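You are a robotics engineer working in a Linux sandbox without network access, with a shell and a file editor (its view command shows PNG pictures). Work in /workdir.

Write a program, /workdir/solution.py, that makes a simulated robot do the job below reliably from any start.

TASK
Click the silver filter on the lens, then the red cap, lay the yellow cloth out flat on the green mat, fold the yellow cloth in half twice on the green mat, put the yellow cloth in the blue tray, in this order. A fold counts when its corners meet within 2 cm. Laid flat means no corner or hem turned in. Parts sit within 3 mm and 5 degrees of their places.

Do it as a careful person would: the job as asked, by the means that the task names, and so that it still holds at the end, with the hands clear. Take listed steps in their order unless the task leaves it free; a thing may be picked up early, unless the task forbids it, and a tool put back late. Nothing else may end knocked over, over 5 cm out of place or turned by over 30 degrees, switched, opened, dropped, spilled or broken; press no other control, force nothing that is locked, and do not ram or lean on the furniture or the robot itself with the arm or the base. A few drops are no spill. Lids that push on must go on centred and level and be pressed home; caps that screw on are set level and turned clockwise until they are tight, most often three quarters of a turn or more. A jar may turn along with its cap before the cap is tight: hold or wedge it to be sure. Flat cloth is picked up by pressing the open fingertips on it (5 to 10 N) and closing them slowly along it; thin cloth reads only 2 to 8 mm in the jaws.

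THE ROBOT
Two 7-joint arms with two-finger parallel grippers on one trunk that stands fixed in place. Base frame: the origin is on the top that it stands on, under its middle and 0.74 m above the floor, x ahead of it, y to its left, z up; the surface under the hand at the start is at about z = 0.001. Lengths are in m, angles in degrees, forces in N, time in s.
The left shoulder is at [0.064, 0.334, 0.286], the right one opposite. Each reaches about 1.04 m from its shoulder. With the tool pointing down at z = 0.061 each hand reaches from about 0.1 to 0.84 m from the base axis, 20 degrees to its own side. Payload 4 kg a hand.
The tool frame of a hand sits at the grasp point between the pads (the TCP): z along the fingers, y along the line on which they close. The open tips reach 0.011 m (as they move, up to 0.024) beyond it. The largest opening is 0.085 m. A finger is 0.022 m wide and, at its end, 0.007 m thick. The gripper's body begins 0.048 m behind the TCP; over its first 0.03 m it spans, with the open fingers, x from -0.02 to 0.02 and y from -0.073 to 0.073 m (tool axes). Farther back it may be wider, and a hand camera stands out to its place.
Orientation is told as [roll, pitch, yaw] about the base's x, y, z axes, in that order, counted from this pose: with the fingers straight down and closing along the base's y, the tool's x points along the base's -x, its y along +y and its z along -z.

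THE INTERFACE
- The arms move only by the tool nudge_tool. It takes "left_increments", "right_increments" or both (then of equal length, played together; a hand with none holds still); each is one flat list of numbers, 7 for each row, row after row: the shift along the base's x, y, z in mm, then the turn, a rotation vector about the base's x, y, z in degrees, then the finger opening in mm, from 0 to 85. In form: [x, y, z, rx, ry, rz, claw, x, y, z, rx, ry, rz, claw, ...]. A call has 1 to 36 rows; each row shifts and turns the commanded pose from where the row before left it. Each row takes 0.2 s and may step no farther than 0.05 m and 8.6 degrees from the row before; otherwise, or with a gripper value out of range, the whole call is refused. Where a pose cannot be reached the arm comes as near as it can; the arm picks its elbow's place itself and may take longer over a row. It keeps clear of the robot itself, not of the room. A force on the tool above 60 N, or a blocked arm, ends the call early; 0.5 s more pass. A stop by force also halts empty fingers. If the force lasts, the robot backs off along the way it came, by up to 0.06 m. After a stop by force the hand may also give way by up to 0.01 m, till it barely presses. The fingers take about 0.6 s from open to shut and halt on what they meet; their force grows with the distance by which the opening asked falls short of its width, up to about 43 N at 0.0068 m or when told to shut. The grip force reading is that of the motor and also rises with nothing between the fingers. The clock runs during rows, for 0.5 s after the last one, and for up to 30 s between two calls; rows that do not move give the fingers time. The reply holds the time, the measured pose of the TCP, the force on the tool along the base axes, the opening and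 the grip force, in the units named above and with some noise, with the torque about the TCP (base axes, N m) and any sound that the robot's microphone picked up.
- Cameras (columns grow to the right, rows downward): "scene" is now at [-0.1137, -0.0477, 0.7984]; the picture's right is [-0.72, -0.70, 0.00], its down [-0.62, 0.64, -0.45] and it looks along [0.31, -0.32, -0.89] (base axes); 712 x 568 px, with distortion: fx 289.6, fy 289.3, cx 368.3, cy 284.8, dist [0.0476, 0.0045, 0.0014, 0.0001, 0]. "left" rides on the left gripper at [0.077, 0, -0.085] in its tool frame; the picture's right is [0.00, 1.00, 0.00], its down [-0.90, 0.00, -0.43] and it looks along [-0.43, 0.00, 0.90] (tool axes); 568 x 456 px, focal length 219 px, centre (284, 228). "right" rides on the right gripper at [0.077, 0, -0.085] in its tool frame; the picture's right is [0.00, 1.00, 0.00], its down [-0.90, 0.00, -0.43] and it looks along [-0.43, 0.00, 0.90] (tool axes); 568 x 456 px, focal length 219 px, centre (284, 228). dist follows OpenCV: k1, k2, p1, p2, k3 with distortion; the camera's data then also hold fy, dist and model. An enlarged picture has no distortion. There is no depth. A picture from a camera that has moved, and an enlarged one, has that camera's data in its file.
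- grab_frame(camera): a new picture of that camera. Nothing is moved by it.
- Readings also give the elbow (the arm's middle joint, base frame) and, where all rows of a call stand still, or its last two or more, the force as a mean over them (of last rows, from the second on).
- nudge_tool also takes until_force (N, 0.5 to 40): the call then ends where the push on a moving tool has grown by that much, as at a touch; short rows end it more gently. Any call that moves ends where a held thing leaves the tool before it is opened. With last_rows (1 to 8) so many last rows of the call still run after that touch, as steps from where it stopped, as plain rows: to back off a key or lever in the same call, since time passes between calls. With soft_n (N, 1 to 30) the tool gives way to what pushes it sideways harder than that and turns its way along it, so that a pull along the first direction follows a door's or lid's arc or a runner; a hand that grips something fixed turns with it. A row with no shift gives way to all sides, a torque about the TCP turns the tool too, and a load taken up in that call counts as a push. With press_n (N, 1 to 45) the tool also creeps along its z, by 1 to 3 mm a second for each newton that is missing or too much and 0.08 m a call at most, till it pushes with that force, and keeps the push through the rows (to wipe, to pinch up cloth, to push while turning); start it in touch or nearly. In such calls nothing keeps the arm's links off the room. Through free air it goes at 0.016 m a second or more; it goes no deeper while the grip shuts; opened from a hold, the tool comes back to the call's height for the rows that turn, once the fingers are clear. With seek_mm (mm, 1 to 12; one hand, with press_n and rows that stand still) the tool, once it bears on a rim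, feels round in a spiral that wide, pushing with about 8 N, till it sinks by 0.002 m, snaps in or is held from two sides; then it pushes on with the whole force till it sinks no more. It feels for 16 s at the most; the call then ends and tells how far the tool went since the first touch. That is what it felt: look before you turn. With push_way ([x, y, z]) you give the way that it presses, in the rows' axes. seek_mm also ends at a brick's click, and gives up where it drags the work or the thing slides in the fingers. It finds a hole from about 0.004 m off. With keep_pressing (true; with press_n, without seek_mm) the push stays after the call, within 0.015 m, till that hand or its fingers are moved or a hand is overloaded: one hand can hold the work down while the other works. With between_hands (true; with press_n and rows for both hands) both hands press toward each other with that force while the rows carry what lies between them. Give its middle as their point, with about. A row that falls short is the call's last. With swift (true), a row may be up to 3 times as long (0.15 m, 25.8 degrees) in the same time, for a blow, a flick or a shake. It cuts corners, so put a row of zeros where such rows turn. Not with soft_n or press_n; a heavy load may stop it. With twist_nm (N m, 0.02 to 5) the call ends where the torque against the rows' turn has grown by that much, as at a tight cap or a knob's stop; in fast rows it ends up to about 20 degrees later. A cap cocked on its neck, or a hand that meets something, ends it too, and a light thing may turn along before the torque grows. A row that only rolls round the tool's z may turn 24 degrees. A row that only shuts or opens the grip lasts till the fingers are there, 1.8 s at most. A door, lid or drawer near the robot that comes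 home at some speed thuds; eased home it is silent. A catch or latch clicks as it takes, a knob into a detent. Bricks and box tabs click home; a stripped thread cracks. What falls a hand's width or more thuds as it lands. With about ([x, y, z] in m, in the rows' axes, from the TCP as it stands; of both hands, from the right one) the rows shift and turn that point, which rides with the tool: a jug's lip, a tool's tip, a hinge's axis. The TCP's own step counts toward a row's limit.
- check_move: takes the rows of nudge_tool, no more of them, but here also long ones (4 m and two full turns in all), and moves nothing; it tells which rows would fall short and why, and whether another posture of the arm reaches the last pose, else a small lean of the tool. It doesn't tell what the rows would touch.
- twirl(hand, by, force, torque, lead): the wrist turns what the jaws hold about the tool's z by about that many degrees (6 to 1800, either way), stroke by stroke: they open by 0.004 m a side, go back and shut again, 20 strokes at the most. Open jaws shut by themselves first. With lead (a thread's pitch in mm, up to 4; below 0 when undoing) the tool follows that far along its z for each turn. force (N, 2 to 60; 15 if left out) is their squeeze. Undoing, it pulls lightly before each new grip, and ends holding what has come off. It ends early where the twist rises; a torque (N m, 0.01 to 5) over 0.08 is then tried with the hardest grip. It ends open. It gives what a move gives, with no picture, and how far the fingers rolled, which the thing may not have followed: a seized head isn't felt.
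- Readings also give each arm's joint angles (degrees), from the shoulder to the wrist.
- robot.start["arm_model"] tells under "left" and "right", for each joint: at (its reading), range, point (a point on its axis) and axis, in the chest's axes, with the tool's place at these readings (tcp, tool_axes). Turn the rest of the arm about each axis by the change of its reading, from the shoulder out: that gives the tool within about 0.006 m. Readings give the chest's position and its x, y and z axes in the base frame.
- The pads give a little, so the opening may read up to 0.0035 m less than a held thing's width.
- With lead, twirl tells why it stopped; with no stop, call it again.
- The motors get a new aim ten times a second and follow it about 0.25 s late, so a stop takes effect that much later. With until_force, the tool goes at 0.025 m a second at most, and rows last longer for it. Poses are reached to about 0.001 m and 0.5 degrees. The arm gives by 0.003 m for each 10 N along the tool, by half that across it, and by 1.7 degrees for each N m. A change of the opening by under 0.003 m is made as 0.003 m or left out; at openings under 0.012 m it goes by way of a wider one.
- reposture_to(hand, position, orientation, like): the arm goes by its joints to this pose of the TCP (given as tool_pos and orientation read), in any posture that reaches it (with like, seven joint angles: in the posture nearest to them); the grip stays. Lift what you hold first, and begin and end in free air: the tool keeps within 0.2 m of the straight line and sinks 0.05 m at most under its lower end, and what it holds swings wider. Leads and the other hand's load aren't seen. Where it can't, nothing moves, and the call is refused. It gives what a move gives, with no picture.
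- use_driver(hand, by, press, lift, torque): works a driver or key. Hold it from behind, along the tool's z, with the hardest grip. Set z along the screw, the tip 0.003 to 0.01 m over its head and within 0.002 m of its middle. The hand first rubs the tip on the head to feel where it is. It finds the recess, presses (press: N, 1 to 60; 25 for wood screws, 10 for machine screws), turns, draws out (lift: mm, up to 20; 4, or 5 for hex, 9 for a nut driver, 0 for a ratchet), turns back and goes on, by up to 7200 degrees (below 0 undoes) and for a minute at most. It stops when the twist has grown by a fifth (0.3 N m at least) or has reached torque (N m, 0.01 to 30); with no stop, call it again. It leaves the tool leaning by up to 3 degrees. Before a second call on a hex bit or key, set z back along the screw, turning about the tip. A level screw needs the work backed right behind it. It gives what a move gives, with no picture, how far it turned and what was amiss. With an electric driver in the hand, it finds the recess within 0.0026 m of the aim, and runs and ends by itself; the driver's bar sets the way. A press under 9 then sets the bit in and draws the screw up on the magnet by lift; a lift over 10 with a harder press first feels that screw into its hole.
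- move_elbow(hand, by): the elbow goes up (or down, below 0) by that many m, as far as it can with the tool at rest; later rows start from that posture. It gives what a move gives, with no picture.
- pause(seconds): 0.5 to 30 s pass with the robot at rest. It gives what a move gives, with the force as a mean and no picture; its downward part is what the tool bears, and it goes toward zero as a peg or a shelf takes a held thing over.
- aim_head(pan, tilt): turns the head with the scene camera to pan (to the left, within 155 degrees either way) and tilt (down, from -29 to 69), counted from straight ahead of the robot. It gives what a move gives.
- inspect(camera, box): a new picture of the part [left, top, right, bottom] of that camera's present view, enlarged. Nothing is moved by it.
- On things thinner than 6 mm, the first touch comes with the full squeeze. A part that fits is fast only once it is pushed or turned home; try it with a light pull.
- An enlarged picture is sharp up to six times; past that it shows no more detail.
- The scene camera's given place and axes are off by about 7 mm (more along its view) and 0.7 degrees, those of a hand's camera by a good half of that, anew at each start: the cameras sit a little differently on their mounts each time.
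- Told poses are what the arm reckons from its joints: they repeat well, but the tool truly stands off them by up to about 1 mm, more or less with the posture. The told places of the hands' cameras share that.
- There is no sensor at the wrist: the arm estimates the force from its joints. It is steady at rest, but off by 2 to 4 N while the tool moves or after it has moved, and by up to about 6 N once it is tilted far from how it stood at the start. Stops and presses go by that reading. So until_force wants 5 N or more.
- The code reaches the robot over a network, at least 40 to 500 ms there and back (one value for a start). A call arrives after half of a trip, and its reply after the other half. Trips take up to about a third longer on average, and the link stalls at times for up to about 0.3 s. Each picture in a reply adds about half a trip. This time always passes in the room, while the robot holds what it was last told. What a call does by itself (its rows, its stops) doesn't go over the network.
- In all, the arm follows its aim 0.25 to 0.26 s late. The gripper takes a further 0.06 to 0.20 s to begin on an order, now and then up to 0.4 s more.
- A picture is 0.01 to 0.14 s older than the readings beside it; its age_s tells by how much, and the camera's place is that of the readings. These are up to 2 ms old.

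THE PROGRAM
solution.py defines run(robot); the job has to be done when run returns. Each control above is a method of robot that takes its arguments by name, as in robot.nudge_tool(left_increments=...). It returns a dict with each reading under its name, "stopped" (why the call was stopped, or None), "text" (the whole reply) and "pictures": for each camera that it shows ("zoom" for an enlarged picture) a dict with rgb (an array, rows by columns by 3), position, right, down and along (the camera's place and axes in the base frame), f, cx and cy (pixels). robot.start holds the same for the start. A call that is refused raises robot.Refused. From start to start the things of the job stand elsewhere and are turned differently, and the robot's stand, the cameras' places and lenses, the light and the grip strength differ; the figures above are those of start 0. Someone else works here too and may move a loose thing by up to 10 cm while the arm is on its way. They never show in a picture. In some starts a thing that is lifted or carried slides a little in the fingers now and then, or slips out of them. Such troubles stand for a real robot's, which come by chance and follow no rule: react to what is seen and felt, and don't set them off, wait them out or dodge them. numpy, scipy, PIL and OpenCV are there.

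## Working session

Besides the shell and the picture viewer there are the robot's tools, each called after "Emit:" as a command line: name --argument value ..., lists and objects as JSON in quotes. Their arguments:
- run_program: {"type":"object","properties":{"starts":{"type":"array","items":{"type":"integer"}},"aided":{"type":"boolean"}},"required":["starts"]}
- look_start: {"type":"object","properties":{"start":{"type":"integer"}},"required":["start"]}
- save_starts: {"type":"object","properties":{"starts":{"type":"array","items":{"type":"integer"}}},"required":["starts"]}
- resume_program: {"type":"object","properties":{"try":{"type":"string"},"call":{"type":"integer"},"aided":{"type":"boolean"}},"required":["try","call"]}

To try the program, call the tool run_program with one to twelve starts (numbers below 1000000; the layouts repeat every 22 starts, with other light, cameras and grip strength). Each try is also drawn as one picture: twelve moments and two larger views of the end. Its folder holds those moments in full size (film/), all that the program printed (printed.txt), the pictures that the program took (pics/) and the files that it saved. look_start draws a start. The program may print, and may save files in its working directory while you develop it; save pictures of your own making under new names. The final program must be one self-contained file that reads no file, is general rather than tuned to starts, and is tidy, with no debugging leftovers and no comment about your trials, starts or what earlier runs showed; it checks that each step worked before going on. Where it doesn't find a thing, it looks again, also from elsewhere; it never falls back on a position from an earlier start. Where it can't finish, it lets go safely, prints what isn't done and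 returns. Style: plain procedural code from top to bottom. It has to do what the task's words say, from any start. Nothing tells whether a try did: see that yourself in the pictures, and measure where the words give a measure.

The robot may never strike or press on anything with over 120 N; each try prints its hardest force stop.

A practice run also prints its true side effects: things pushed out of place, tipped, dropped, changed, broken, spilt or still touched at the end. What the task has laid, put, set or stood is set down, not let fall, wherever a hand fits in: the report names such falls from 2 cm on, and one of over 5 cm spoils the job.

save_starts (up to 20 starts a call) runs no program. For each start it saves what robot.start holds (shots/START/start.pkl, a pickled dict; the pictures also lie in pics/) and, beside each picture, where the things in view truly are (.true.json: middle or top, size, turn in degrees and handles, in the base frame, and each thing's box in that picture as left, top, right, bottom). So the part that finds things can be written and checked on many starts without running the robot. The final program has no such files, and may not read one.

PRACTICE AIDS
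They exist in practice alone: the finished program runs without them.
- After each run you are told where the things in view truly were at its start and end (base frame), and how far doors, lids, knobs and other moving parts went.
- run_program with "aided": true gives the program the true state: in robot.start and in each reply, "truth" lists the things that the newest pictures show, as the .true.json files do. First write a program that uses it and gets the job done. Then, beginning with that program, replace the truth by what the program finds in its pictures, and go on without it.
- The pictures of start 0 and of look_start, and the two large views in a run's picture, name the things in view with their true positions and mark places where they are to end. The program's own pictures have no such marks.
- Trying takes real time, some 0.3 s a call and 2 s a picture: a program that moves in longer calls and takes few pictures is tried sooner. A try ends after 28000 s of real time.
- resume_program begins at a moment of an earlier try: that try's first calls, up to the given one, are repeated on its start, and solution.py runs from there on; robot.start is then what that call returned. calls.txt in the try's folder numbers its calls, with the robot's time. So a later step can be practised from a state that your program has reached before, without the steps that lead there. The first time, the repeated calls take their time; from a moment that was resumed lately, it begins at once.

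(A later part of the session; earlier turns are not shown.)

```bash
cd /workdir && cat src/d_cloth_vision.py src/f_main.py
```

```text
# ---------------------------------------------------------------- seeing the cloth and the tray

SIDE = 0.35
CELL = 0.001
TRAY_RIM_Z = 0.028


def top_view(pics, middle, half, z):
    """A map of the level z, each cell from the picture that looks down on it most steeply."""
    points = grid(middle, half, CELL, z)
    slants = [np.where(in_view(pic, points), np.linalg.norm(points[..., :2] - pic['position'][:2], axis=2), np.inf)
              for pic in pics]
    views = np.array([sample(pic, points) for pic in pics])
    view = np.take_along_axis(views, np.argmin(slants, axis=0)[None, ..., None], axis=0)[0]
    return points, view * np.isfinite(np.min(slants, axis=0))[..., None]


def cloth_outline(pics, middle, z=0.004):
    """Points along the edge of the cloth, a millimetre apart and anticlockwise, or None."""
    points, view = top_view(pics, middle, 0.55, z)
    mask = cv2.morphologyEx(cleaned(is_yellow(view), 3), cv2.MORPH_CLOSE, np.ones((5, 5), np.uint8))
    contours = cv2.findContours(mask, cv2.RETR_EXTERNAL, cv2.CHAIN_APPROX_NONE)[0]
    contour = max(contours, key=cv2.contourArea, default=None)
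    if contour is None or cv2.contourArea(contour) * CELL ** 2 < 0.004:
        return None
    edge = points[contour[::-1, 0, 1], contour[::-1, 0, 0], :2]
    run = np.concatenate([[0], np.cumsum(np.linalg.norm(np.diff(edge, axis=0), axis=1))])
    return np.column_stack([np.interp(np.arange(0, run[-1], 0.001), run, values) for values in edge.T])


def area_of(outline):
    """As a share of the whole cloth."""
    return cv2.contourArea(np.float32(outline)) / SIDE ** 2


def bends(outline, reach):
    """At each point of the outline: the heading into the cloth and the angle, between points `reach` mm to each side."""
    ahead, behind = (np.degrees(np.arctan2(*(np.roll(outline, shift, axis=0) - outline).T[::-1])) for shift in (-reach, reach))
    angles = (behind - ahead) % 360
    return ahead + angles / 2, angles


def tips_of(outline):
    """The outline's pointed places, each with the way into the cloth, its angle and whether it is a clean corner."""
    (ways, angles), (wide_ways, wide_angles) = bends(outline, 30), bends(outline, 75)
    sharpest = np.min([np.roll(angles, shift) for shift in range(-20, 21)], axis=0)
    clean = (np.abs(angles - 92) < 22) & (np.abs(wide_angles - 92) < 20) & (np.abs(wrapped(ways - wide_ways)) < 12)
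    return [(outline[i], unit(wide_ways[i] if clean[i] else ways[i]), angles[i], clean[i])
            for i in np.nonzero((angles == sharpest) & (angles < 140))[0]]


def corner_of(outline, outward):
    return outline[np.argmax(outline @ outward)]


def quadrangle(outline):
    """The four corners of a cloth that lies square: near right, far right, far left, near left."""
    turn = rectangle_around(outline)[2]
    return np.array([corner_of(outline, unit(turn + angle)) for angle in (225, 315, 45, 135)])


def look_down(x, y):
    """A picture of the bench from this y to 0.35 m right of it."""
    hand = 'left' if y > 0 else 'right'
    park(other(hand))
    return overhead(hand, (x, y), 90)


def see_cloth():
    lane = bench['lane']
    bench['scene'] = picture('scene')
    pics = [look_down(0.3, lane + y) for y in (0.17, -0.06)]
    outline = cloth_outline(pics, (0.3, lane))
    if outline is None or outline[:, 1].max() > lane + 0.22:
        pics.append(look_down(0.3, lane + 0.38))
    if outline is None or outline[:, 1].min() < lane - 0.3:
        pics.append(look_down(0.3, lane - 0.28))
    outline = cloth_outline(pics, (0.3, lane)) if len(pics) > 2 else outline
    if outline is None:
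        raise Trouble('the cloth is not in view')
    return outline


def anything_moved():
    """Whether the cloth or the tray has been moved since the last look at the cloth."""
    filled, bare = [], []
    for pic in (bench['scene'], picture('scene')):
        filled.append(is_yellow(pic['rgb']) | is_blue(pic['rgb']))
        bare.append(is_green(pic['rgb']) | is_wood(pic['rgb']) & ~filled[-1])
    return cleaned(filled[0] & bare[1] | bare[0] & filled[1], 3).sum() > 80


def see_corner(hand, near, outward, within):
    """The cloth's corner that points this way, as the hand's camera sees it from where it is."""
    outline = cloth_outline([picture(hand, [*near, 0], 1.5)], near)
    if outline is not None:
        gaps = np.linalg.norm(outline - near, axis=1)
        if gaps.min() < within:
            corner = corner_of(outline[gaps < within + 0.02], outward)
            if length(corner - near) < within:
                return corner
    raise Trouble('the cloth is not where it should be')


def lies_flat(outline, least=0.975):
    corners = quadrangle(outline)
    sides = np.linalg.norm(corners - np.roll(corners, 1, axis=0), axis=1)
    diagonals = np.linalg.norm(corners[:2] - corners[2:], axis=1)
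    return (area_of(outline) > least and sides.min() > SIDE - 0.026 and diagonals.min() > 0.47
            and outside(bench['mat'], outline).max() < 0)


def lies_folded(outline, times):
    """Whether the outline is that of the cloth in two or four even layers."""
    corners = quadrangle(outline)
    sides = np.linalg.norm(corners - np.roll(corners, -1, axis=0), axis=1)
    wanted = np.tile([SIDE / 2, SIDE / times], 2)
    return np.abs(sides - wanted).max() < 0.018 and abs(area_of(outline) * 2 ** times - 1.02) < 0.1


def tray_in(pics, near, within):
    """The rectangle of the tray's rim, or None."""
    points = grid(near, within, 0.002, TRAY_RIM_Z)
    blue = largest_part(cleaned(np.any([is_blue(sample(pic, points)) for pic in pics], axis=0), 3))
    tray = rectangle_around(points[blue > 0][:, :2]) if blue.sum() > 1500 else None
    return tray if tray is not None and 0.2 < tray[3:].min() and tray[3:].max() < 0.32 else None


def find_tray():
    """Where the tray stands, roughly; it is sought beside the mat too."""
    mat = bench['mat']
    tray = tray_in(bench['pics'], mat[:2], 0.75)
    for side in (-1, 1):
        if tray is None:
            tray = tray_in([look_down(0.28, mat[1] + side * 0.4 + 0.12)], mat[:2], 0.75)
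    if tray is None:
        raise Trouble('the blue tray is not in view')
    return tray


def see_tray():
    """The tray, from right above it, and that picture."""
    for _ in range(3):
        near = bench['tray'][:2]
        pic = look_down(max(near[0], 0.24), near[1] + 0.12)
        tray = tray_in([pic], near, 0.3)
        bench['tray'] = find_tray() if tray is None else tray
        if tray is not None and length(tray[:2] - near) < 0.04:
            return tray, pic
    raise Trouble('the blue tray is not in view')


# ---------------------------------------------------------------- the job

def fit_part(name):
    for tries_left in reversed(range(5)):
        try:
            return click_on(name)
        except (Trouble, robot.Refused):
            if not tries_left:
                raise
            for hand in HANDS:
                rise(hand)
            survey()


def put_cloth_away(left_to_do):
    """Looks at the cloth and does what comes next, till it lies folded in the tray."""
    bench['tray'] = find_tray()
    choose_workplace()
    folds = 0       # how many folds the cloth should have by now
    for round_ in range(18):
        try:
            outline = see_cloth()
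            if folds == 2 and lies_folded(outline, 2):
                left_to_do[:] = STEPS[4:]
                into_tray(outline)
                if lies_in_tray():
                    return
            elif folds and lies_folded(outline, 1):
                folds = 2
                fold(outline, 2)
            elif lies_flat(outline, 0.975 - 0.004 * round_):
                left_to_do[:], folds = STEPS[3:], 1
                fold(outline, 1)
            else:
                left_to_do[:], folds = STEPS[2:], 0
                open_further(outline)
        except (Trouble, robot.Refused):
            put_cloth_down()
    raise Trouble('too many tries with the cloth')


STEPS = ['click the filter on the lens', 'click the cap on', 'lay the cloth flat', 'fold the cloth twice',
         'put the cloth in the tray']


def run(the_robot):
    global robot
    robot = the_robot
    note(robot.start)
    opening.update(dict.fromkeys(HANDS, 85))
    left_to_do = list(STEPS)
    try:
        survey()
        for name in ('filter', 'cap'):
            fit_part(name)
            left_to_do.pop(0)
        put_cloth_away(left_to_do)
    except (Trouble, robot.Refused) as trouble:
        print(f'Stopped, as {trouble}. Not done: {"; ".join(left_to_do)}.')
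    for hand in HANDS:
        rise(hand)
```

```bash
cd /workdir && cat src/e_cloth.py
```

```text
# ---------------------------------------------------------------- holding the cloth

LAYER = 0.85      # the cloth's thickness under the fingertips, in mm
NO_WAY = np.zeros(2)


def surroundings():
    """What the hands must not meet while they work on the mat and over the tray."""
    points = bench['clutter']
    points = points[(outside(bench['mat'], points[:, :2]) > 0.02) & (outside(bench['tray'], points[:, :2]) > 0.02)]
    stack = column([*bench['lens'], 0], [*bench['lens'], STACK_TOP['cap']], 0.025)
    return cKDTree(np.vstack([robot_surfaces(), points, stack]))


def plan_pinches(spots, slack=0, later=()):
    """A cost and poses for pinching at each hand's spot, which is a place and the way into the cloth.

    The jaws close along that way, give or take `slack` degrees. `later` lists goals, as for `guide`, whose yaws
    count from these poses."""
    obstacles = surroundings()
    options = {}
    for hand, (place, inward) in spots.items():
        found = []
        for off in np.arange(-slack, slack + 1, 10):
            for yaw in (heading(inward) + off + 90, heading(inward) + off - 90):
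                poses = [wound(hand, [*place, 0.002, yaw, *(lean * unit(yaw))]) for lean in range(-36, 37, 3)]
                costs = [crowding(hand, [pose, at_height(pose, 0.1)], obstacles) + (length(pose[4:]) / 20) ** 2 for pose in poses]
                pose = poses[np.argmin(costs)]
                cost = min(costs) + (off / 30) ** 2
                for goal in later:
                    wanted = {hand: np.array([*goal[hand][:3], pose[3] + goal[hand][3], 0, 0])}
                    there = eased(wanted, wanted, obstacles)[hand]
                    cost += crowding(hand, [there], obstacles) + (length(there - wanted[hand]) / 30) ** 2
                found.append((cost, pose))
        options[hand] = sorted(found, key=lambda option: option[0])[:6]
    choices = [dict(zip(spots, choice)) for choice in product(*options.values())]
    plans = [{hand: pose for hand, (_, pose) in choice.items()} for choice in choices]
    costs = [sum(cost for cost, _ in choice.values()) + np.sum(strains(plan, obstacles) ** 2) for choice, plan in zip(choices, plans)]
    return min(costs), plans[np.argmin(costs)]


def bite(layers):
    """How far inside a hem the inner finger stands, in mm."""
    return 30 + 2 * layers


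def hem_spot(outline, place, across, layers=1):
    """The spot for taking all layers of the hem at this place; `across` leads into the cloth."""
    offsets = outline - place
    under_fingers = (np.abs(offsets @ unit(heading(across) + 90)) < 0.012) & (np.abs(offsets @ across) < 0.04)
    return place + (min(offsets[under_fingers] @ across, default=0) + bite(layers) / 1000) * across, across


def jaw_way(pose, inward, width, layers=0):
    """Poses that shut the jaws step by step on the pose, the inner finger standing still on the cloth.

    The hand tilts so that the outer finger scrapes along the mat, under the lowest layer."""
    widths = [*np.linspace(width, 12, int(np.ceil((width - 12) / 7)) + 1), 0]
    tilts = np.degrees(np.arcsin(layers * LAYER / (np.maximum(widths, 12) + 7)))
    return [gripping(pose + [*(-inward * width / 2000), -tip_shortfall(width), 0, *(tilt * inward)], width)
            for width, tilt in zip(widths, tilts)]


def holds_cloth(hand, least=0.001):
    return opening[hand] == 0 and least < readings[hand + '_gripper_width'] < 0.025


def apart(poses):
    """The poses, drawn away from each other if the hands would be close."""
    if len(poses) < 2:
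        return poses
    between = (poses['left'] - poses['right'])[:2]
    extra = max(0.3 - length(between), 0) / 2 * direction(between)
    return {'right': shifted(poses['right'], -extra), 'left': shifted(poses['left'], extra)}


def hover(poses):
    """Brings the hands over their poses, and makes sure that the cloth still lies as it did."""
    for hand in HANDS:
        if hand not in poses or hand == 'left' and len(poses) == 2:
            park(hand)
    for hand, pose in apart({hand: backed_off(pose, 0.17) for hand, pose in poses.items()}).items():
        rise(hand)
        swing(hand, pose)
    move({hand: [gripping(backed_off(pose, 0.07), 48)] for hand, pose in poses.items()})
    if anything_moved():
        raise Trouble('the cloth or the tray has been moved')


def pinch(poses, inwards, width, layers=1):
    """Presses the open fingertips on the cloth and closes them along it; a hand that misses tries again, harder."""
    hover(poses)
    hands = list(poses)
    for attempt in range(3):
        ways = {hand: jaw_way(shifted(poses[hand], z=0.002 + 0.001 * layers), inwards[hand], width, layers) for hand in hands}
        move({hand: [way[0] + [0, 0, z, 0, 0, 0, 0] for z in (0.03, 0.012, 0.006, 0)] for hand, way in ways.items()})
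        move({hand: way[:1] * 3 + way + way[-1:] for hand, way in ways.items()},
             press_n=8 + layers + 2 * attempt, push_way=[0, 0, -1])
        hands = [hand for hand in hands if not holds_cloth(hand, 0.0018)]
        if not hands:
            return
        let_go({hand: inwards[hand] for hand in hands}, width, 0.02, press_n=4, push_way=[0, 0, -1])
    raise Trouble('the fingers did not catch the cloth')


def let_go(inwards, width=46, lift=0.08, **options):
    ways = {hand: jaw_way(where(hand), inward, width)[::-1] for hand, inward in inwards.items()}
    move({hand: way[:1] * 3 + way + way[-1:] for hand, way in ways.items()}, **options)
    guide([{hand: shifted(where(hand), z=lift)[:4] for hand in inwards}], 0.04)


def guide(goals, step=0.016, **options):
    """Takes the hands through the goals: for each hand its fingertips' place, its yaw and, if given, its opening."""
    obstacles = surroundings()
    poses = {hand: where(hand) for hand in goals[0]}
    last, ways = dict(poses), {hand: [] for hand in poses}
    for goal in goals:
        ends = {hand: np.array([*goal[hand][:4], 0, 0], float) for hand in goal}
        count = int(max(length((ends[hand] - last[hand])[:3]) for hand in goal) / 0.06) + 1
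        for part in np.arange(1, count + 1) / count:
            wanted = {hand: (last[hand] + part * (ends[hand] - last[hand])) * [1, 1, 1, 1, 0, 0] for hand in goal}
            poses = eased(wanted, poses, obstacles)
            for hand in ways:
                ways[hand].append(np.append(poses[hand], goal[hand][4:]))
        last = ends
    return move(ways, step, **options)


def carry(goals, step=0.016, **options):
    if not (guide(goals, step, **options) or options) or not all(holds_cloth(hand) for hand in goals[0]):
        raise Trouble('the cloth has slipped from the fingers')


def abreast(middle, z, half, yaws, *width):
    """A goal for both hands, the left one `half` from the middle and the right one opposite."""
    return {hand: [*(middle + sign * half), z, yaws[hand], *width] for hand, sign in zip(HANDS, (-1, 1))}


def held_line():
    """The middle between the hands, the way from there to the left one, and their yaws."""
    right, left = (where(hand) for hand in HANDS)
    return (right[:2] + left[:2]) / 2, (left[:2] - right[:2]) / 2, {'right': right[3], 'left': left[3]}


def clear_hands():
    """Both hands rise, and the left one draws back toward its side."""
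    poses = {hand: at_height(where(hand), max(where(hand)[2], 0.18)) for hand in HANDS}
    aside = {'right': poses['right'], 'left': shifted(poses['left'], (0, np.clip(0.1 - poses['left'][1], 0, 0.15)))}
    guide([{hand: pose[:4] for hand, pose in goal.items()} for goal in (poses, aside)], 0.04)


def put_cloth_down():
    """After a mishap: the hands set down what they still hold, a single one drawing it out along the mat."""
    holding = [hand for hand in HANDS if holds_cloth(hand)]
    if len(holding) == 1 and where(holding[0])[2] > 0.09:
        hand = holding[0]
        move({other(hand): [gripping(apart({hand: where(hand) for hand in HANDS})[other(hand)], 40)]})
        park(other(hand))
        side = 1 if hand == 'left' else -1
        track = [(-0.1, max(where(hand)[2], 0.3)), (0.05, 0.15), (0.2, 0.02)]
        guide([{hand: [0.32, bench['lane'] + side * y, z, where(hand)[3]]} for y, z in track])
    if holding:
        move({hand: [at_height(where(hand), 0.015)] for hand in holding}, 0.02, until_force=10)
    move({hand: [gripping(where(hand), max(opening[hand], 40))] for hand in HANDS})
    clear_hands()


# ---------------------------------------------------------------- laying the cloth flat

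NEAREST = 0.074      # how near to the camera mast the cloth can hang


def choose_workplace():
    """Where the cloth is to lie: its far hem, and its middle along y, straight ahead of what stands on the mat."""
    mat = bench['mat']
    lane = min((0.0, FOOT['right'][1], FOOT['left'][1]), key=lambda y: abs(y - mat[1]))
    edge = mat[0] + mat[3] / 2
    room = (mat[4] - SIDE) / 2 - 0.03
    away = np.sign(mat[1] - bench['lens'][1])
    lane = away * max(away * lane, away * bench['lens'][1] + SIDE / 2 + 0.08)
    bench.update(lane=np.clip(lane, mat[1] - room, mat[1] + room), far=np.clip(NEAREST + SIDE, edge - 0.02, edge - 0.005))


def tip_pairs(outline):
    """Pairs of tips for the right and the left hand, those first that look most like the ends of one hem.

    With each comes the turn that sets it across, and whether it is the clean far hem of a cloth that lies well open."""
    pairs = []
    for right, left in permutations(tips_of(outline), 2):
        across = left[0] - right[0]
        turn = wrapped(90 - heading(across))
        if length(across) > 0.16 and abs(turn) < 100:
            far = area_of(outline) > 0.55 and abs(turn) < 45 and unit(-turn) @ (right[0] - outline.mean(axis=0)) > 0.06
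            clean = far and 0.315 < length(across) < 0.365 and all(
                tip[3] and abs(wrapped(heading(tip[1]) + turn - way)) < 22 for tip, way in ((right, 135), (left, 225)))
            cost = (((length(across) - 0.34) / 0.035) ** 2 + (turn / 70) ** 2 - 6 * far - 3 * clean
                    + sum((max(tip[2] - 90, 0) / 15) ** 2 for tip in (right, left)))
            pairs.append((cost, {'right': right, 'left': left}, turn, clean))
    return [pair[1:] for pair in sorted(pairs, key=lambda pair: pair[0])]


def lay_along(track, turns, taut):
    """Stretches the held cloth, to this width at most, and takes it through the track's x and z."""
    middle, half, yaws = held_line()
    carry([abreast(middle, 0.08, half, yaws)])
    if length(half) < taut / 2:
        carry([abreast(middle, 0.08, direction(half) * taut / 2, yaws)], 0.003, until_force=7)
    half = np.array([0, length(held_line()[1]) - 0.002])
    yaws = {hand: yaws[hand] + turns[hand] for hand in HANDS}
    carry([abreast(np.array([x, bench['lane']]), z, half, yaws) for x, z in track])


def track_goals(track, turns, width):
    return [abreast(np.array([x, bench['lane']]), z, np.array([0, width / 2]), turns) for x, z in (track[1], track[-1])]


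def draw_open(tips, turn):
    """Lifts the cloth by two tips till it hangs free and lays it toward the robot; tells whether they were in reach.

    The way down is shallow at first, so that the mat combs the two free corners out to the far side."""
    far, turns = bench['far'], dict.fromkeys(HANDS, turn)
    track = [(0.3, 0.2), (far + 0.015, 0.37), (far + 0.015, 0.33), (far - 0.21, 0.2), (max(far - 0.315, 0.125), 0.015)]
    spots = {}
    for hand, (tip, inward, *_) in tips.items():
        for depth in (0.045, 0.07, 0.095):
            spots[hand] = tip + depth * inward, inward
            if plan_pinches({hand: spots[hand]}, 40)[0] < 4:
                break
    cost, poses = plan_pinches(spots, 40, track_goals(track, turns, 0.27))
    if cost < 20:
        pinch(poses, dict.fromkeys(HANDS, NO_WAY), 48)
        lay_along(track, turns, 0.288)
        let_go(dict.fromkeys(HANDS, NO_WAY), 48, press_n=4, push_way=[0, 0, -1])
    return cost < 20


def lay_out(outline, tips):
    """Lifts the cloth by its far hem and lays it flat, away from the robot; tells whether the hem was in reach."""
    near, far = max(bench['far'] - SIDE, NEAREST), bench['far'] - 0.025
    track = [(0.3, 0.3), (near, 0.36), (near, 0.335), (far - 0.02, 0.04), (far, 0.012), (far, 0.005)]
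    inset, spots = 0.028, {}
    for hand, bend in zip(HANDS, (45, -45)):
        tip, way = tips[hand][0], heading(tips[hand][1])
        spots[hand] = hem_spot(outline, tip + inset * unit(way - bend), unit(way + bend))
    turns = {hand: wrapped(180 - heading(inward)) for hand, (_, inward) in spots.items()}
    cost, poses = plan_pinches(spots, 0, track_goals(track, turns, SIDE - 2 * inset))
    if cost < 20:
        pinch(poses, {hand: inward for hand, (_, inward) in spots.items()}, bite(1) + 8)
        lay_along(track, turns, SIDE - 2 * inset)
        let_go(dict.fromkeys(HANDS, unit(180)))
    return cost < 20


def open_further(outline):
    for tips, turn, clean in tip_pairs(outline)[:6]:
        if clean and lay_out(outline, tips) or draw_open(tips, turn):
            return
    raise Trouble("the cloth's corners are out of reach")


# ---------------------------------------------------------------- folding

def fold(outline, times):
    """The first fold goes toward the robot, the second toward the tray."""
    corners = quadrangle(outline)
    order = (1, 2, 0, 3) if times == 1 else (3, 2, 0, 1) if bench['tray'][1] < bench['lane'] else (1, 0, 2, 3)
    held, ends = (dict(zip(HANDS, corners[list(pair)])) for pair in (order[:2], order[2:]))
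    way = direction(sum(ends.values()) - sum(held.values()))
    along = {hand: direction(held[other(hand)] - held[hand]) for hand in HANDS}
    inset = 0.05 if times == 1 else 0.02
    spots = {hand: hem_spot(outline, held[hand] + inset * along[hand], way, times) for hand in HANDS}
    cost, poses = plan_pinches(spots, 0, [{hand: [*(spots[hand][0] + 0.15 * way), 0.012, 0] for hand in HANDS}])
    if cost > 40:
        raise Trouble("the cloth's corners are out of reach")
    pinch(poses, dict.fromkeys(HANDS, way), bite(times) + 8, times)

    def targets(expected, within):
        return {hand: see_corner(hand, expected[hand], way - along[hand], within) for hand in HANDS}

    # Lifted straight up, the cloth draws its other end along, into easy reach.
    middle, half, yaws = held_line()
    carry([abreast(middle - 0.025 * way, 0.23 + 0.005 * times, half, yaws)], 0.02)
    ends = targets({hand: held[hand] + 0.18 * way for hand in HANDS}, 0.06)
    carry([abreast(sum(ends.values()) / 2 - 0.175 * way, 0.13, half, yaws)], 0.02)
    ends = targets(ends, 0.04)
    middle, half = sum(ends.values()) / 2, direction(ends['left'] - ends['right']) * length(half)
    landing, stack = middle - (bite(times) - 4) / 1000 * way, MAT_Z + 0.002 * times
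    carry([abreast(landing - 0.1 * way, 0.112, half, yaws), abreast(landing, stack + 0.007, half, yaws)])

    def stroke(half, steps):
        guide([abreast(landing + ahead / 1000 * way, stack + z / 1000, half, yaws, width) for ahead, z, width in steps], 0.009)

    # The rear finger sweeps the standing hem flat; corners that it has left out get a stroke of their own.
    stroke(half, [(4, 6, 12), (12, 6, 24), (36, 5, 24), (41, 2, 24), (41, 30, 24)])
    if times == 1:
        stroke(half + 0.036 * direction(half), [(-5, 30, 0), (-5, 6, 0), (19, 5, 0), (24, 2, 0), (24, 30, 0)])
    clear_hands()


# ---------------------------------------------------------------- into the tray

def drag_track(start, pointing, tray, hand):
    """Goals that draw the folded cloth by a corner along a diagonal of the tray; the hand turns as the cloth does."""
    toward = np.sign(tray[1] - start[1])
    sideways = -1 if tray[0] + 0.18 < bench['far'] else 1
    diagonal = unit(heading([sideways, toward]) + tray[2])
    end = tray[:2] + 0.108 * diagonal
    entry = end - (0.32 if sideways < 0 else 0.22) * diagonal
    corners = [start, (start + entry) / 2 * [0, 1] + [max(start[0], entry[0]), 0], entry, end]
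    goals, turn, tail = [], 0.0, start - 0.155 * pointing
    for place in np.vstack([np.linspace(a, b, int(length(b - a) / 0.04) + 2)[1:] for a, b in zip(corners, corners[1:])]):
        turn += wrapped(heading(place - tail) - heading(pointing))
        pointing = direction(place - tail)
        tail = place - 0.155 * pointing
        goals.append({hand: [*place, min(0.055, 0.02 + length(place - start) / 5, 0.012 + length(place - end) * 0.6), turn]})
    return goals


def lies_in_tray():
    tray, pic = see_tray()
    outline = cloth_outline([pic], tray[:2], 0.012)
    return outline is not None and outside(tray, outline).max() < 0


def into_tray(outline):
    """Takes the four corners together and draws the cloth over the rim, so that its layers stay on each other."""
    tray = see_tray()[0]
    hand = 'right' if tray[1] < bench['lane'] else 'left'
    corners = quadrangle(outline)
    corner, beside, behind = corners[[0, 1, 3]] if hand == 'right' else corners[[3, 2, 0]]
    across, along = direction(behind - corner), direction(beside - corner)
    spot = hem_spot(outline, corner + 0.02 * along, across, 4)
    goals = drag_track(spot[0], -direction(across + along), tray, hand)
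    cost, poses = plan_pinches({hand: spot}, 0, goals[2::4] + goals[-1:])
    if cost > 40:
        raise Trouble('the cloth or the tray is out of reach')
    pinch(poses, {hand: across}, bite(4) + 8, 4)
    yaw = where(hand)[3]
    carry([{hand: [*goal[hand][:3], yaw + goal[hand][3]]} for goal in goals], 0.02)
    let_go({hand: unit(heading(across) + where(hand)[3] - yaw)}, 44)
```

```bash
cd /workdir && cat src/c_parts.py
```

```text
# ---------------------------------------------------------------- finding the lens, the filter and the cap

SIZE = {'lens': (0.023, 0.066), 'filter': (0.025, 0.022), 'cap': (0.025, 0.014)}      # radius, height
RIMS = {'lens': [(0.0212, 90)], 'filter': [(0.0185, 180), (0.0213, 70)], 'cap': [(0.025, 180)]}      # radius, half arc


def likeness(name, pic, places, top):
    """From 0 to 1: how well this picture shows the part at each of the places, with its top at this height."""
    radius, height = SIZE[name]
    around = np.array([unit(angle) for angle in range(0, 360, 30)])
    far = (places - pic['position'][:2]) @ around.T > 0

    def ring(size, z):
        points = np.dstack([places[:, None] + size * around, np.broadcast_to(z, far.shape)])
        return sample(pic, points)
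    outline = np.where(far, top, 0.0)
    outer, inner = ring(radius + 0.009, outline), ring(radius - 0.008, np.where(far, top, top - height))
    light = np.median(outer.sum(axis=2), axis=1)[:, None]
    if name == 'cap':
        score = is_red(inner).mean(axis=1) * (1 - is_red(outer).mean(axis=1))
    elif name == 'lens':
        glass = ring(0.011, top).astype(float)
        tint = np.minimum(0.5 + (glass[..., 2] > 1.1 * glass[..., 0]).mean(axis=1), 1)
        score = (inner.sum(axis=2) < 0.5 * light).mean(axis=1) * tint * is_bare(outer).mean(axis=1)
    else:
        glass, rim = ring(0.011, top).astype(float), ring(radius - 0.003, top).astype(float)
        silver = (rim[..., 2] > 0.62 * rim[..., 0]) & (rim.sum(axis=2) > 0.85 * light) & ~is_green(rim)
        score = (glass.sum(axis=2) < 0.7 * light).mean(axis=1) * silver.mean(axis=1) * is_bare(outer).mean(axis=1)
    return score * in_view(pic, np.column_stack([places, np.full(len(places), top)]))


def find_part(name, pics, near=(0.2, -0.1), within=0.6, top=None):
    """The place where the pictures show the part, or None."""
    top = SIZE[name][1] if top is None else top
    points = grid(near, within, 0.0025, top)
    blobs = 0
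    for pic in pics:
        view = sample(pic, points)
        odd = np.float32(is_red(view) if name == 'cap' else ~is_bare(view) | (view.sum(axis=2) < 260))
        blobs += (cv2.blur(odd, (11, 11)) > 0.6) & (cv2.blur(odd, (41, 41)) < 0.65) & in_view(pic, points)
    places = points[blobs >= min(2, len(pics))][:32000, :2]
    if len(places) == 0:
        return None
    score = np.sort([likeness(name, pic, places, top) for pic in pics], axis=0)[-3:].mean(axis=0)
    best = (score > 0.9 * score.max()) & (np.linalg.norm(places - places[np.argmax(score)], axis=1) < 0.015)
    return places[best].mean(axis=0) if score.max() > 0.55 else None


def rim_centre(name, pic, near):
    """The exact middle of a part's top, near this point, or None; the rim's size tells how far away it is."""
    cell, half = 0.00025, 0.04
    view = cv2.GaussianBlur(np.sqrt(sample(pic, grid(near, half, cell, near[2])).astype(np.float32)), (0, 0), 1.6)
    slopes = np.gradient(view, axis=(1, 0))
    camera = camera_pose(pic)[0]
    marks = np.array([radius * unit(heading(near - camera) + angle)
                      for radius, arc in RIMS[name] for angle in np.arange(-arc + 2, arc, 4)])
    outward = marks / np.linalg.norm(marks, axis=1, keepdims=True)

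    best = np.array([0.0, 0.0, 1.0])      # shift along x and y, and scale
    for steps, step in (((16, 16, 4), (6e-4, 6e-4, 0.02)), ((4, 4, 5), (2e-4, 2e-4, 0.005)), ((3, 3, 4), (6e-5, 6e-5, 0.0012))):
        tries = best + np.mgrid[[slice(-n, n + 1) for n in steps]].reshape(3, -1).T * step
        cells = np.float32((tries[:, None, :2] + tries[:, None, 2:] * marks + half) / cell)
        across = sum(cv2.remap(slope, cells, None, cv2.INTER_CUBIC) * part[:, None] for slope, part in zip(slopes, outward.T))
        edges = np.linalg.norm(across, axis=2)
        pick = np.argmax(np.sqrt(edges).mean(axis=1))
        best = tries[pick]
    if np.mean(edges[pick] > 0.15) < 0.75:
        return None
    return camera + (near + [best[0], best[1], 0] - camera) / best[2]


# ---------------------------------------------------------------- keeping clear

HAND_BALLS = np.array([      # x, y, z from the fingertips in the tool's axes, and radius
    [0, 0.04, -0.018, 0.012], [0, -0.04, -0.018, 0.012], [0, 0.046, -0.048, 0.014], [0, -0.046, -0.048, 0.014],
    [0, 0.052, -0.09, 0.02], [0, -0.052, -0.09, 0.02], [0, 0, -0.105, 0.036], [0, 0, -0.15, 0.042],
    [0, 0, -0.2, 0.046], [0, 0, -0.26, 0.046], [0, 0, -0.33, 0.048],
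    [0.078, 0, -0.125, 0.028], [0.045, 0, -0.2, 0.045], [-0.034, 0, -0.128, 0.028]])


def column(bottom, top, radius):
    around = radius * np.array([[*unit(angle), 0] for angle in range(0, 360, 15)])
    return np.vstack([middle + around for middle in np.linspace(bottom, top, int(length(np.subtract(top, bottom)) / 0.01) + 1)])


def robot_surfaces():
    """Points on the camera mast and on the arms' feet."""
    plate = np.mgrid[-0.11:0.075:20j, -0.026:0.026:6j, 0.087:0.107:3j].reshape(3, -1).T
    feet = [column([*foot, 0], [*foot, 0.33], 0.048) for foot in FOOT.values()]
    return np.vstack([column([0, 0, 0], [0, 0, 0.045], 0.052), column([0, 0, 0.05], [0, 0, 0.08], 0.04), plate,
                      column([0, 0, 0.11], [-0.1, 0, 0.75], 0.022), *feet])


def clutter(pics):
    """Points that may be filled by things on the bench: no picture sees the bare bench through them."""
    ground = grid((0.25, 0), 1.0, 0.01, 0)
    filled, found = ground[..., 0] > 0.02, []
    for z in np.arange(0.015, 0.14, 0.02):
        points = ground + z * UP
        filled &= ~np.any([is_bare(sample(pic, points)) & in_view(pic, points) for pic in pics], axis=0)
        found.append(points[filled])
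    return np.vstack(found)


def strains(poses, obstacles):
    """For the hands' poses: numbers that grow as joints near their limits, and arms near obstacles or each other."""
    balls, found = [], []
    for hand, pose in poses.items():
        shoulder, elbow, wrist, excess = arm_points(hand, pose)
        outer = np.vstack([np.column_stack([pose[:3] + HAND_BALLS[:, :3] @ tool_axes(pose).T, HAND_BALLS[:, 3]]),
                           np.linspace([*wrist, 0.046], [*elbow, 0.05], 6)])
        gaps = obstacles.query(outer[:, :3], distance_upper_bound=0.1)[0] - outer[:, 3]
        found += [excess, np.maximum(1 - gaps / 0.03, 0) ** 1.5]
        balls.append(np.vstack([outer, np.linspace([*elbow, 0.05], [*shoulder, 0.05], 7)[1:]]))
    if len(balls) == 2:
        a, b = balls
        gaps = np.linalg.norm(a[:, None, :3] - b[:, :3], axis=2) - a[:, 3:] - b[:, 3]
        found.append(np.maximum(1 - gaps.min(axis=1) / 0.045, 0) ** 1.5)
    return np.concatenate(found)


def crowding(hand, poses, obstacles):
    return sum(np.sum(strains({hand: pose}, obstacles) ** 2) for pose in poses)


def eased(wanted, before, obstacles):
    """The wanted poses, leant and turned no more than the joints and the room ask, and close to the poses before."""
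    def with_change(change):
        return {hand: wanted[hand] + [0, 0, 0, *part] for hand, part in zip(wanted, change.reshape(-1, 3))}

    start = np.concatenate([[0, *(before[hand] - wanted[hand])[4:]] for hand in wanted])

    def errors(step):
        return np.concatenate([(start + step) / 25, step / 40, strains(with_change(start + step), obstacles)])
    return with_change(start + least_squares(errors, 0 * start, x_scale=10, xtol=1e-3, ftol=1e-3, max_nfev=30).x)


# ---------------------------------------------------------------- looking round

bench = {}      # the last look round: its pictures, the mat and the clutter; later also the lens
PARKED = {'right': np.array([0.36, -0.45, 0.3, 180, 0, 0]), 'left': np.array([0.33, 0.28, 0.33, 90, 0, 0])}


def set_opening(hand, width):
    move({hand: [gripping(where(hand), width)]})


def rise(hand, z=0.18):
    """Straight up, if the hand is lower than z."""
    pose = where(hand)
    if pose[2] < z - 0.005:
        move({hand: [at_height(pose, z)]})


def park(hand):
    rise(hand)
    if length(where(hand)[:3] - PARKED[hand][:3]) > 0.02:
        swing(hand, PARKED[hand])


def overhead(hand, place, yaw, z=0.3):
    """A picture of the open hand's camera, looking almost straight down on this place."""
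    rise(hand)
    if opening[hand] < 85:
        set_opening(hand, 85)
    swing(hand, wound(hand, [*place, z, yaw, *(-20 * unit(yaw))]))
    return picture(hand)


def survey():
    """Looks over the whole bench with all three cameras."""
    park('left')
    pics = [overhead('right', (0.3, y), yaw) for y, yaw in ((-0.1, 90), (-0.42, 90), (-0.42, 270), (-0.12, 270))]
    park('right')
    pics.append(picture('scene'))
    pics += [overhead('left', (0.3, y), yaw, 0.27) for y, yaw in ((-0.18, 90), (-0.18, 180), (-0.03, 250))]
    park('left')
    mat = rough_mat(pics)
    if mat is None:
        raise Trouble('the green mat is not in view')
    bench.update(mat=calibrate(pics, mat), clutter=clutter(pics), pics=pics)


# ---------------------------------------------------------------- clicking the parts on

STACK_TOP = {'lens': 0.066, 'filter': 0.078, 'cap': 0.082}      # height of the lens with the parts on it
BELOW = {'filter': 'lens', 'cap': 'filter'}
JAWS = 68


def backed_off(pose, back, aside=0.0):
    """The pose drawn back along the fingers and, by `aside`, away from the camera's side."""
    axes = tool_axes(pose)
    return pose - [*(back * axes[:, 2] + aside * axes[:, 0]), 0, 0, 0]


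def placed(pose, place):
    return np.array([*place[:2], *pose[2:]])


def plan_carry(part, lens):
    """The hand, and its poses at the part and on the lens, that keep best clear; both lean alike, so the part stays level.

    `part` and `lens` are the fingertips' places."""
    def obstacles(place):
        points = bench['clutter']
        return cKDTree(np.vstack([robot_surfaces(), points[np.linalg.norm(points[:, :2] - place[:2], axis=1) > 0.04]]))

    def options(hand, place, lean, aside, tree):
        tip = place + 0.011 * abs(np.sin(np.radians(lean))) * UP
        poses = [wound(hand, [*tip, yaw, *(lean * unit(yaw))]) for yaw in range(0, 360, 15)]
        costs = [crowding(hand, [pose, backed_off(pose, 0.08, aside), at_height(pose, 0.18)], tree) for pose in poses]
        return [(cost, pose) for cost, pose in zip(costs, poses) if cost < 4]

    at_part, at_lens = obstacles(part), obstacles(lens)
    plans = []
    for hand in HANDS:
        for lean in range(-20, 21, 4):
            puts = options(hand, lens, lean, 0.03, at_lens)
            for pick_cost, pick in options(hand, part, lean, 0.0, at_part):
                for put_cost, put in puts:
                    twist = abs(put[3] - azimuth(hand, put) - pick[3] + azimuth(hand, pick))
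                    cost = pick_cost + put_cost + (lean / 20) ** 2 + (twist / 150) ** 2 + 0.15 * (hand == 'left')
                    plans.append((cost, hand, pick, put))
    plans = sorted(plans, key=lambda plan: plan[0])[:60]
    on_the_way = [cost + crowding(hand, np.linspace(at_height(pick, 0.14), at_height(put, 0.14), 6)[1:-1], at_lens)
                  for cost, hand, pick, put in plans]
    if min(on_the_way, default=np.inf) > 8:
        raise Trouble('the part is out of reach')
    return plans[np.argmin(on_the_way)][1:]


def press_down(hand, force, rows):
    """Presses straight down for a while; tells whether something snapped in."""
    play({hand: [[0, 0, 0, 0, 0, 0, opening[hand]]] * rows}, press_n=force, push_way=[0, 0, -1])
    return 'snap' in readings['text']


def look_at(name, hand, near):
    return rim_centre(name, picture(hand, near, 3), np.array(near))


def holds_part(hand):
    return 0.042 < readings[hand + '_gripper_width'] < 0.056


def lower_gently(hand, pose):
    move({hand: [shifted(pose, z=0.03)]})
    move({hand: [pose]}, step=0.005, until_force=10)


def locate_parts(name):
    """The middles of the tops of this part and of the one that it goes on, from the last look round."""
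    below, pics = BELOW[name], bench['pics']
    lens = bench['lens'] if 'lens' in bench else find_part(below, pics, top=STACK_TOP[below])
    part = find_part(name, pics)
    if part is not None and lens is not None:
        return np.append(part, SIZE[name][1] + MAT_Z * (outside(bench['mat'], part) < 0)), np.append(lens, STACK_TOP[below])
    part = find_part(name, pics, top=STACK_TOP[name] + 0.003)
    if part is None:
        raise Trouble(f'the {name} or the lens is not in view')
    return np.append(part, STACK_TOP[name] + 0.003), np.append(part, STACK_TOP[below])


def click_on(name):
    height = SIZE[name][1] - 0.001
    part, lens = locate_parts(name)
    bench.pop('lens', None)
    hand, pick, put = plan_carry(part - height * UP, np.append(lens[:2], STACK_TOP[name] - height))
    park(other(hand))
    rise(hand)
    swing(hand, at_height(pick, 0.18))

    move({hand: [gripping(backed_off(pick, 0.08), JAWS)]})
    part = look_at(name, hand, part)
    if part is None:
        raise Trouble(f'the {name} is no longer where it was')
    pick = placed(pick, part)
    lower_gently(hand, pick)
    set_opening(hand, 0)
    grip_to_top = part[2] - where(hand)[2]
    if not holds_part(hand):
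        set_opening(hand, JAWS)
        raise Trouble(f'the fingers missed the {name}')

    over = backed_off(put, 0.08, 0.03)
    move({hand: [at_height(pick, 0.14), at_height(over, 0.14), over]}, step=0.025)
    held = look_at(name, hand, where(hand)[:3] + grip_to_top * UP) if holds_part(hand) else None
    lens = look_at(BELOW[name], hand, lens)
    if held is None or lens is None:
        if holds_part(hand):
            move({hand: [at_height(over, 0.14), at_height(pick, 0.14)]}, step=0.025)
            lower_gently(hand, shifted(pick, z=-0.001))
        set_opening(hand, JAWS)
        raise Trouble(f'the {name} has slipped or the lens has moved')
    put = shifted(where(hand), (lens - held)[:2], lens[2] - held[2] + SIZE[name][1])
    move({hand: [shifted(put, z=0.025), shifted(put, z=0.004)]}, step=0.015)
    snapped = press_down(hand, 24, 10)
    set_opening(hand, JAWS)

    put = placed(at_height(put, STACK_TOP[name]), lens)
    for _ in range(2):
        move({hand: [backed_off(put, 0.07)]})
        top = look_at(name, hand, put[:3])
        if top is None or length((top - lens)[:2]) > 0.0035:
            raise Trouble(f'the {name} is not centred on the lens')
        if snapped:
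            bench['lens'] = top[:2]
            return
        low_corner = 0.008 * np.clip(put[4:] @ unit(put[3]) / 3, -1, 1) * unit(put[3])
        move({hand: [gripping(shifted(placed(put, top), low_corner, z), 36) for z in (0.04, 0.012)]})
        snapped = press_down(hand, 32, 12) or abs(where(hand)[2] - STACK_TOP[name]) < 0.003
        move({hand: [gripping(shifted(put, z=0.02), 36), gripping(shifted(put, z=0.03), JAWS)]})
    raise Trouble(f'the {name} has not clicked home')
```

```bash
cd /workdir && cat dev/dbg.py dev/q3.py dev/mk.sh dev/zs.sh dev/t7.py dev/mont.py; cat dev/q13.py; ls runs/067_start1 runs/067_start1/pics | head -80
```

```text
np.set_printoptions(precision=4, suppress=True, linewidth=200)
_play = play
def play(rows, **options):
    ok = _play(rows, **options)
    extra = [l for l in readings['text'].split('\n') if not l.startswith(('time', 'left_', 'right_', 'chest', 'head', 'left joints', 'right joints'))]
    if extra and 'as much as was asked' not in extra[0]: print('   !', readings['time'], str(extra)[:110])
    return ok
def say(h, tag=''):
    r = readings
    print(tag, 't', r['time'], h, where(h), 'F', r[h + '_force'], 'w', r[h + '_gripper_width'], r[h + '_grip_force'], 'q', r[h + '_joint angles'])
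def truth(r, name='yellow cloth'):
    for t in r.get('truth', []):
        if t['name'] == name: return t
def begin(r):
    global robot
    robot = Counting(r)
    note(robot.start if 'left_tool_pos' in robot.start else robot.pause(seconds=0.5))
    for h in HANDS: opening[h] = 0.0 if readings[h + '_grip_force'] > 5 else min(85.0, 1000 * readings[h + '_gripper_width'])
def trace(name, show=None):
    f = globals()[name]
    def w(*a, **k):
        r = f(*a, **k)
        print('  %.0f' % readings.get('time', 0), name, show(r, *a, **k) if show else r)
        return r
    globals()[name] = w
def tc(tag=''):
    t = truth(robot.grab_frame(camera='scene'))
    if t: print('  TRUE', tag, t['own_corners'], t['lies_open'], t['top_z'])
def rp(p): return [round(float(v), 3) for v in p[:3]] + [round(float(v)) for v in p[3:]]
def hs(): return [(rp(where(h)), readings[h + '_gripper_width'], readings[h + '_grip_force']) for h in HANDS]
def quick_survey():
    pics = [dict(robot.start['pictures'][n], name=n) for n in ('scene', 'left', 'right')]
    park('left'); pics += [overhead('right', (0.3, -0.25), 90)]
    bench.update(mat=calibrate(pics, rough_mat(pics)), clutter=clutter(pics), pics=pics)
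    bench['lens'] = np.array(truth(robot.start, 'zoom lens')['centre'][:2])
import pickle, zlib, base64
def save_state():
    pickle.dump(({k: v for k, v in bench.items() if k != 'pics'}, mounts), open('state.pkl', 'wb'))
def restore():
    b, m = pickle.loads(zlib.decompress(base64.b64decode(STATE)))
    bench.update(b); mounts.update(m)
def scene_zoom(p, mag=2.5):
    P = dict(robot.grab_frame(camera='scene')['pictures']['scene'], name='scene') if 'SC' not in globals() else SC
    globals()['SC'] = P
    u = to_pixels(P, np.array(p, float)); s = np.array([712, 568]) / mag
    c = np.clip(u - s / 2, 0, [712, 568] - s)
    t = truth(robot.inspect(camera='scene', box=[int(v) for v in (*c, *(c + s))]))
    if t: print('  TRUE', t['own_corners'], t['lies_open'], t['top_z'])
_T = Trouble
class Trouble(_T):
    def __init__(s, m):
        super().__init__(m); print('  TROUBLE %.0f' % readings.get('time', 0), m, str(hs()).replace(' ', ''))
def mm(a): return (1000 * np.array(a)).round().astype(int).tolist()
def watch_cloth(limit=99):
    n = [0]
    def sc(O):
        t = truth(robot.grab_frame(camera='scene')); save_state()
        Q = quadrangle(O); n[0] += 1
        out = 'a%.3f' % area_of(O), mm(np.linalg.norm(Q - np.roll(Q, -1, 0), axis=1)), t and (t['lies_open'], mm(t['own_corners']))
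        out = str(out).replace(' ', '').replace("'", '')
        if n[0] > limit: print('  see_cloth', out); raise KeyError
        return '#%d ' % CALLS[0] + out
    trace('see_cloth', lambda r: sc(r))
    _p = pinch
    def p(poses, *a):
        import sys
        print('   ', sys._getframe(1).f_code.co_name, str([(*mm(q[:2]), *rp(q)[3:]) for q in poses.values()]).replace(' ', ''), end=' ')
        _p(poses, *a); print([round(1e4 * readings[h + '_gripper_width']) for h in poses])
    globals()['pinch'] = p
    _l = let_go
    def l(inw, width=46, lift=0.08, **o):
        if lift == 0.02: print('miss', list(inw), end=' ')
        _l(inw, width, lift, **o)
    globals()['let_go'] = l
    _d = put_cloth_down
    def d():
        import sys
        if not isinstance(sys.exc_info()[1], _T):
            import traceback; print('  REFUSED', sys.exc_info()[1], [f.name for f in traceback.extract_tb(sys.exc_info()[2])])
        _d()
    globals()['put_cloth_down'] = d
CALLS = [0]
class Counting:
    def __init__(s, r): s.r = r; s.start = r.start; s.Refused = r.Refused
    def __getattr__(s, n):
        def f(**k):
            out = getattr(s.r, n)(**k); CALLS[0] += 1
            return out
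        return f
def tcs(tag=''):
    t = truth(robot.grab_frame(camera='scene'))
    print('  TRUE', tag, t and str(mm(t['own_corners'])).replace(' ', ''), t and t['lies_open'])
def run(r):
    begin(r); watch_cloth(LIMIT)
    quick_survey()
    try: put_cloth_away([]); print('DONE')
    except (KeyError, _T): print('NOT DONE')
    tcs('end')
#!/bin/bash
# mk.sh [experiment [run whose state is embedded]] : builds solution.py
cd /workdir
if [ -z "$1" ]; then cat src/*.py > solution.py; else cat src/*.py dev/dbg.py dev/$1.py > solution.py; fi
if [ -n "$2" ]; then python3 -c "
import zlib,base64,glob
print('STATE =', base64.b64encode(zlib.compress(open(glob.glob('runs/$2/**/state.pkl', recursive=True)[0],'rb').read())))" >> solution.py; fi
if [ -n "$3" ]; then echo "$3" >> solution.py; fi
python3 -m py_compile solution.py
#!/bin/bash
# zs.sh N cols scale : the last N zoom pictures of the newest run, right hand first
cd /workdir; python3 - <<P
import glob,subprocess
R=sorted(glob.glob('runs/*'))[-1]
F=sorted(glob.glob(R+'/pics/*zoom.png'))[-$1:]
subprocess.run(['python3','dev/mont.py','my/m.png','$2','$3']+(F[0::2]+F[1::2] if '$4'=='' else F))
P
import sys; sys.path.insert(0,'/workdir/dev')
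from load import *
import pickle
g=load(); globals().update(g)
ims=[]
for run in sys.argv[3:]:
    st=glob.glob(f'runs/{run}/**/state.pkl',recursive=True)
    b,m=pickle.load(open(st[0],'rb')); mounts.update(m)
    P=[dict(p,name=n[4:-4]) for n,p in pics('runs/'+run) if n[4:-4] in ('right','left') and not n.startswith('000')]
    P=[p for p in P if p['position'][2]>0.3 and abs(p['position'][0]-0.3)<0.02]
    for a,c in zip(P,P[1:]):
        if abs(a['position'][1]-b['lane']-0.125)<0.02 and abs(c['position'][1]-b['lane']+0.095)<0.02:
            pts,v=top_view([a,c],(0.28,b['lane']),0.26,0.004); v=v.astype(np.uint8).copy()
            O=cloth_outline([a,c],(0.3,b['lane']))
            px=lambda p: tuple(np.int32((np.array(p[:2])-pts[0,0,:2])/CELL+0.5))
            if O is not None:
                for p,d,an in tips_of(O): cv2.line(v,px(p),px(p+0.03*d),(255,0,0),1)
            v=cv2.resize(v[::-1,40:-10],None,fx=float(sys.argv[2]),fy=float(sys.argv[2]),interpolation=cv2.INTER_AREA)
            cv2.putText(v,run[:3]+' '+run[9:],(3,14),0,0.45,(255,255,255)); ims.append(v)
sheet(ims,int(sys.argv[1]))
import sys
from PIL import Image, ImageDraw
import os
def mont(files, out, cols=3, scale=1.0):
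    ims=[Image.open(f).convert('RGB') for f in files]
    w=int(max(i.width for i in ims)*scale); h=int(max(i.height for i in ims)*scale)
    rows=(len(ims)+cols-1)//cols
    W=Image.new('RGB',(w*cols,h*rows))
    for k,(i,f) in enumerate(zip(ims,files)):
        i=i.resize((int(i.width*scale),int(i.height*scale)),Image.LANCZOS)
        ImageDraw.Draw(i).text((3,3),'/'.join(f.replace('/pics','').split('/')[-2:]),fill=(255,0,255))
        W.paste(i,((k%cols)*w,(k//cols)*h))
    W.save(out)
if __name__=='__main__':
    mont(sys.argv[4:],sys.argv[1],int(sys.argv[2]),float(sys.argv[3]))
def grasp(h, edge, inward, bite, gap, drag, t, force, lean):
    w0 = bite + gap
    yaw = heading(inward) + 90
    yaw = yaw if unit(yaw)[0] > 0 else yaw + 180
    def at(w, z=0.0, back=0.0, t=t):
        tilt = np.degrees(np.arcsin(t / (max(w, 12) + 7)))
        return gripping(wound(h, [*(edge + (bite - back - w / 2) / 1000 * inward), 0.006 + z - tip_shortfall(w), yaw, *(tilt * inward + lean * np.array([-1, 0]))]), w)
    rise(h); swing(h, at(w0, 0.15)[:6])
    move({h: [at(w0, z, drag, 0) for z in (0.03, 0.012, 0.006, 0)]})
    P = dict(press_n=force, push_way=[0, 0, -1])
    move({h: [at(w0, 0, drag, 0)] * 5}, **P)
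    def shot(tag):
        picture(h, where(h)[:3] + [0, 0, 0.008], 6); print(tag, readings[h + '_gripper_width'], where(h)[2].round(4), end=' | ')
    z0 = where(h)[2] - at(w0)[2]
    if drag: move({h: [at(w0, z0, b, 0) for b in np.linspace(drag, 0, 4)]}, **P)
    shot('down')
    for w in jaw_steps(w0)[1:]:
        move({h: [at(w, z0)]}, **P); shot(round(w))
    for dz in (0.003, 0.025):
        move({h: [shifted(where(h), z=dz)]}, 0.012); shot('up')
    tcs()
    move({h: [at_height(where(h), 0.008)]}, 0.012); let_go({h: inward})
def run(r):
    begin(r); restore()
    O = see_cloth(); h = 'right'
    for (x, y), way, *more in TESTS:
        inward = unit(way); p = np.array([x, y])
        near = O[np.abs((O - p) @ unit(way + 90)) < 0.011]
        grasp(h, p + ((near - p) @ inward).min() * inward, inward, *more, 0)
runs/067_start1:
calls.txt
film
film.png
pics
printed.txt
solution.py
state.pkl

runs/067_start1/pics:
000_left.json
000_left.png
000_right.json
000_right.png
000_scene.json
000_scene.png
004_right.json
004_right.png
005_scene.json
005_scene.png
007_right.json
007_right.png
010_right.json
010_right.png
011_scene.json
011_scene.png
017_scene.json
017_scene.png
020_scene.json
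020_scene.png
026_right.json
026_right.png
028_right.json
028_right.png
029_scene.json
029_scene.png
035_scene.json
035_scene.png
049_scene.json
049_scene.png
057_right.json
057_right.png
059_right.json
059_right.png
060_scene.json
060_scene.png
066_scene.json
066_scene.png
069_scene.json
069_scene.png
075_right.json
075_right.png
077_right.json
077_right.png
078_scene.json
078_scene.png
083_scene.json
083_scene.png
094_scene.json
094_scene.png
101_right.json
101_right.png
103_right.json
103_right.png
104_scene.json
104_scene.png
109_scene.json
109_scene.png
124_scene.json
124_scene.png
131_right.json
131_right.png
133_right.json
133_right.png
134_scene.json
134_scene.png
138_scene.json
138_scene.png
141_scene.json
141_scene.png
```

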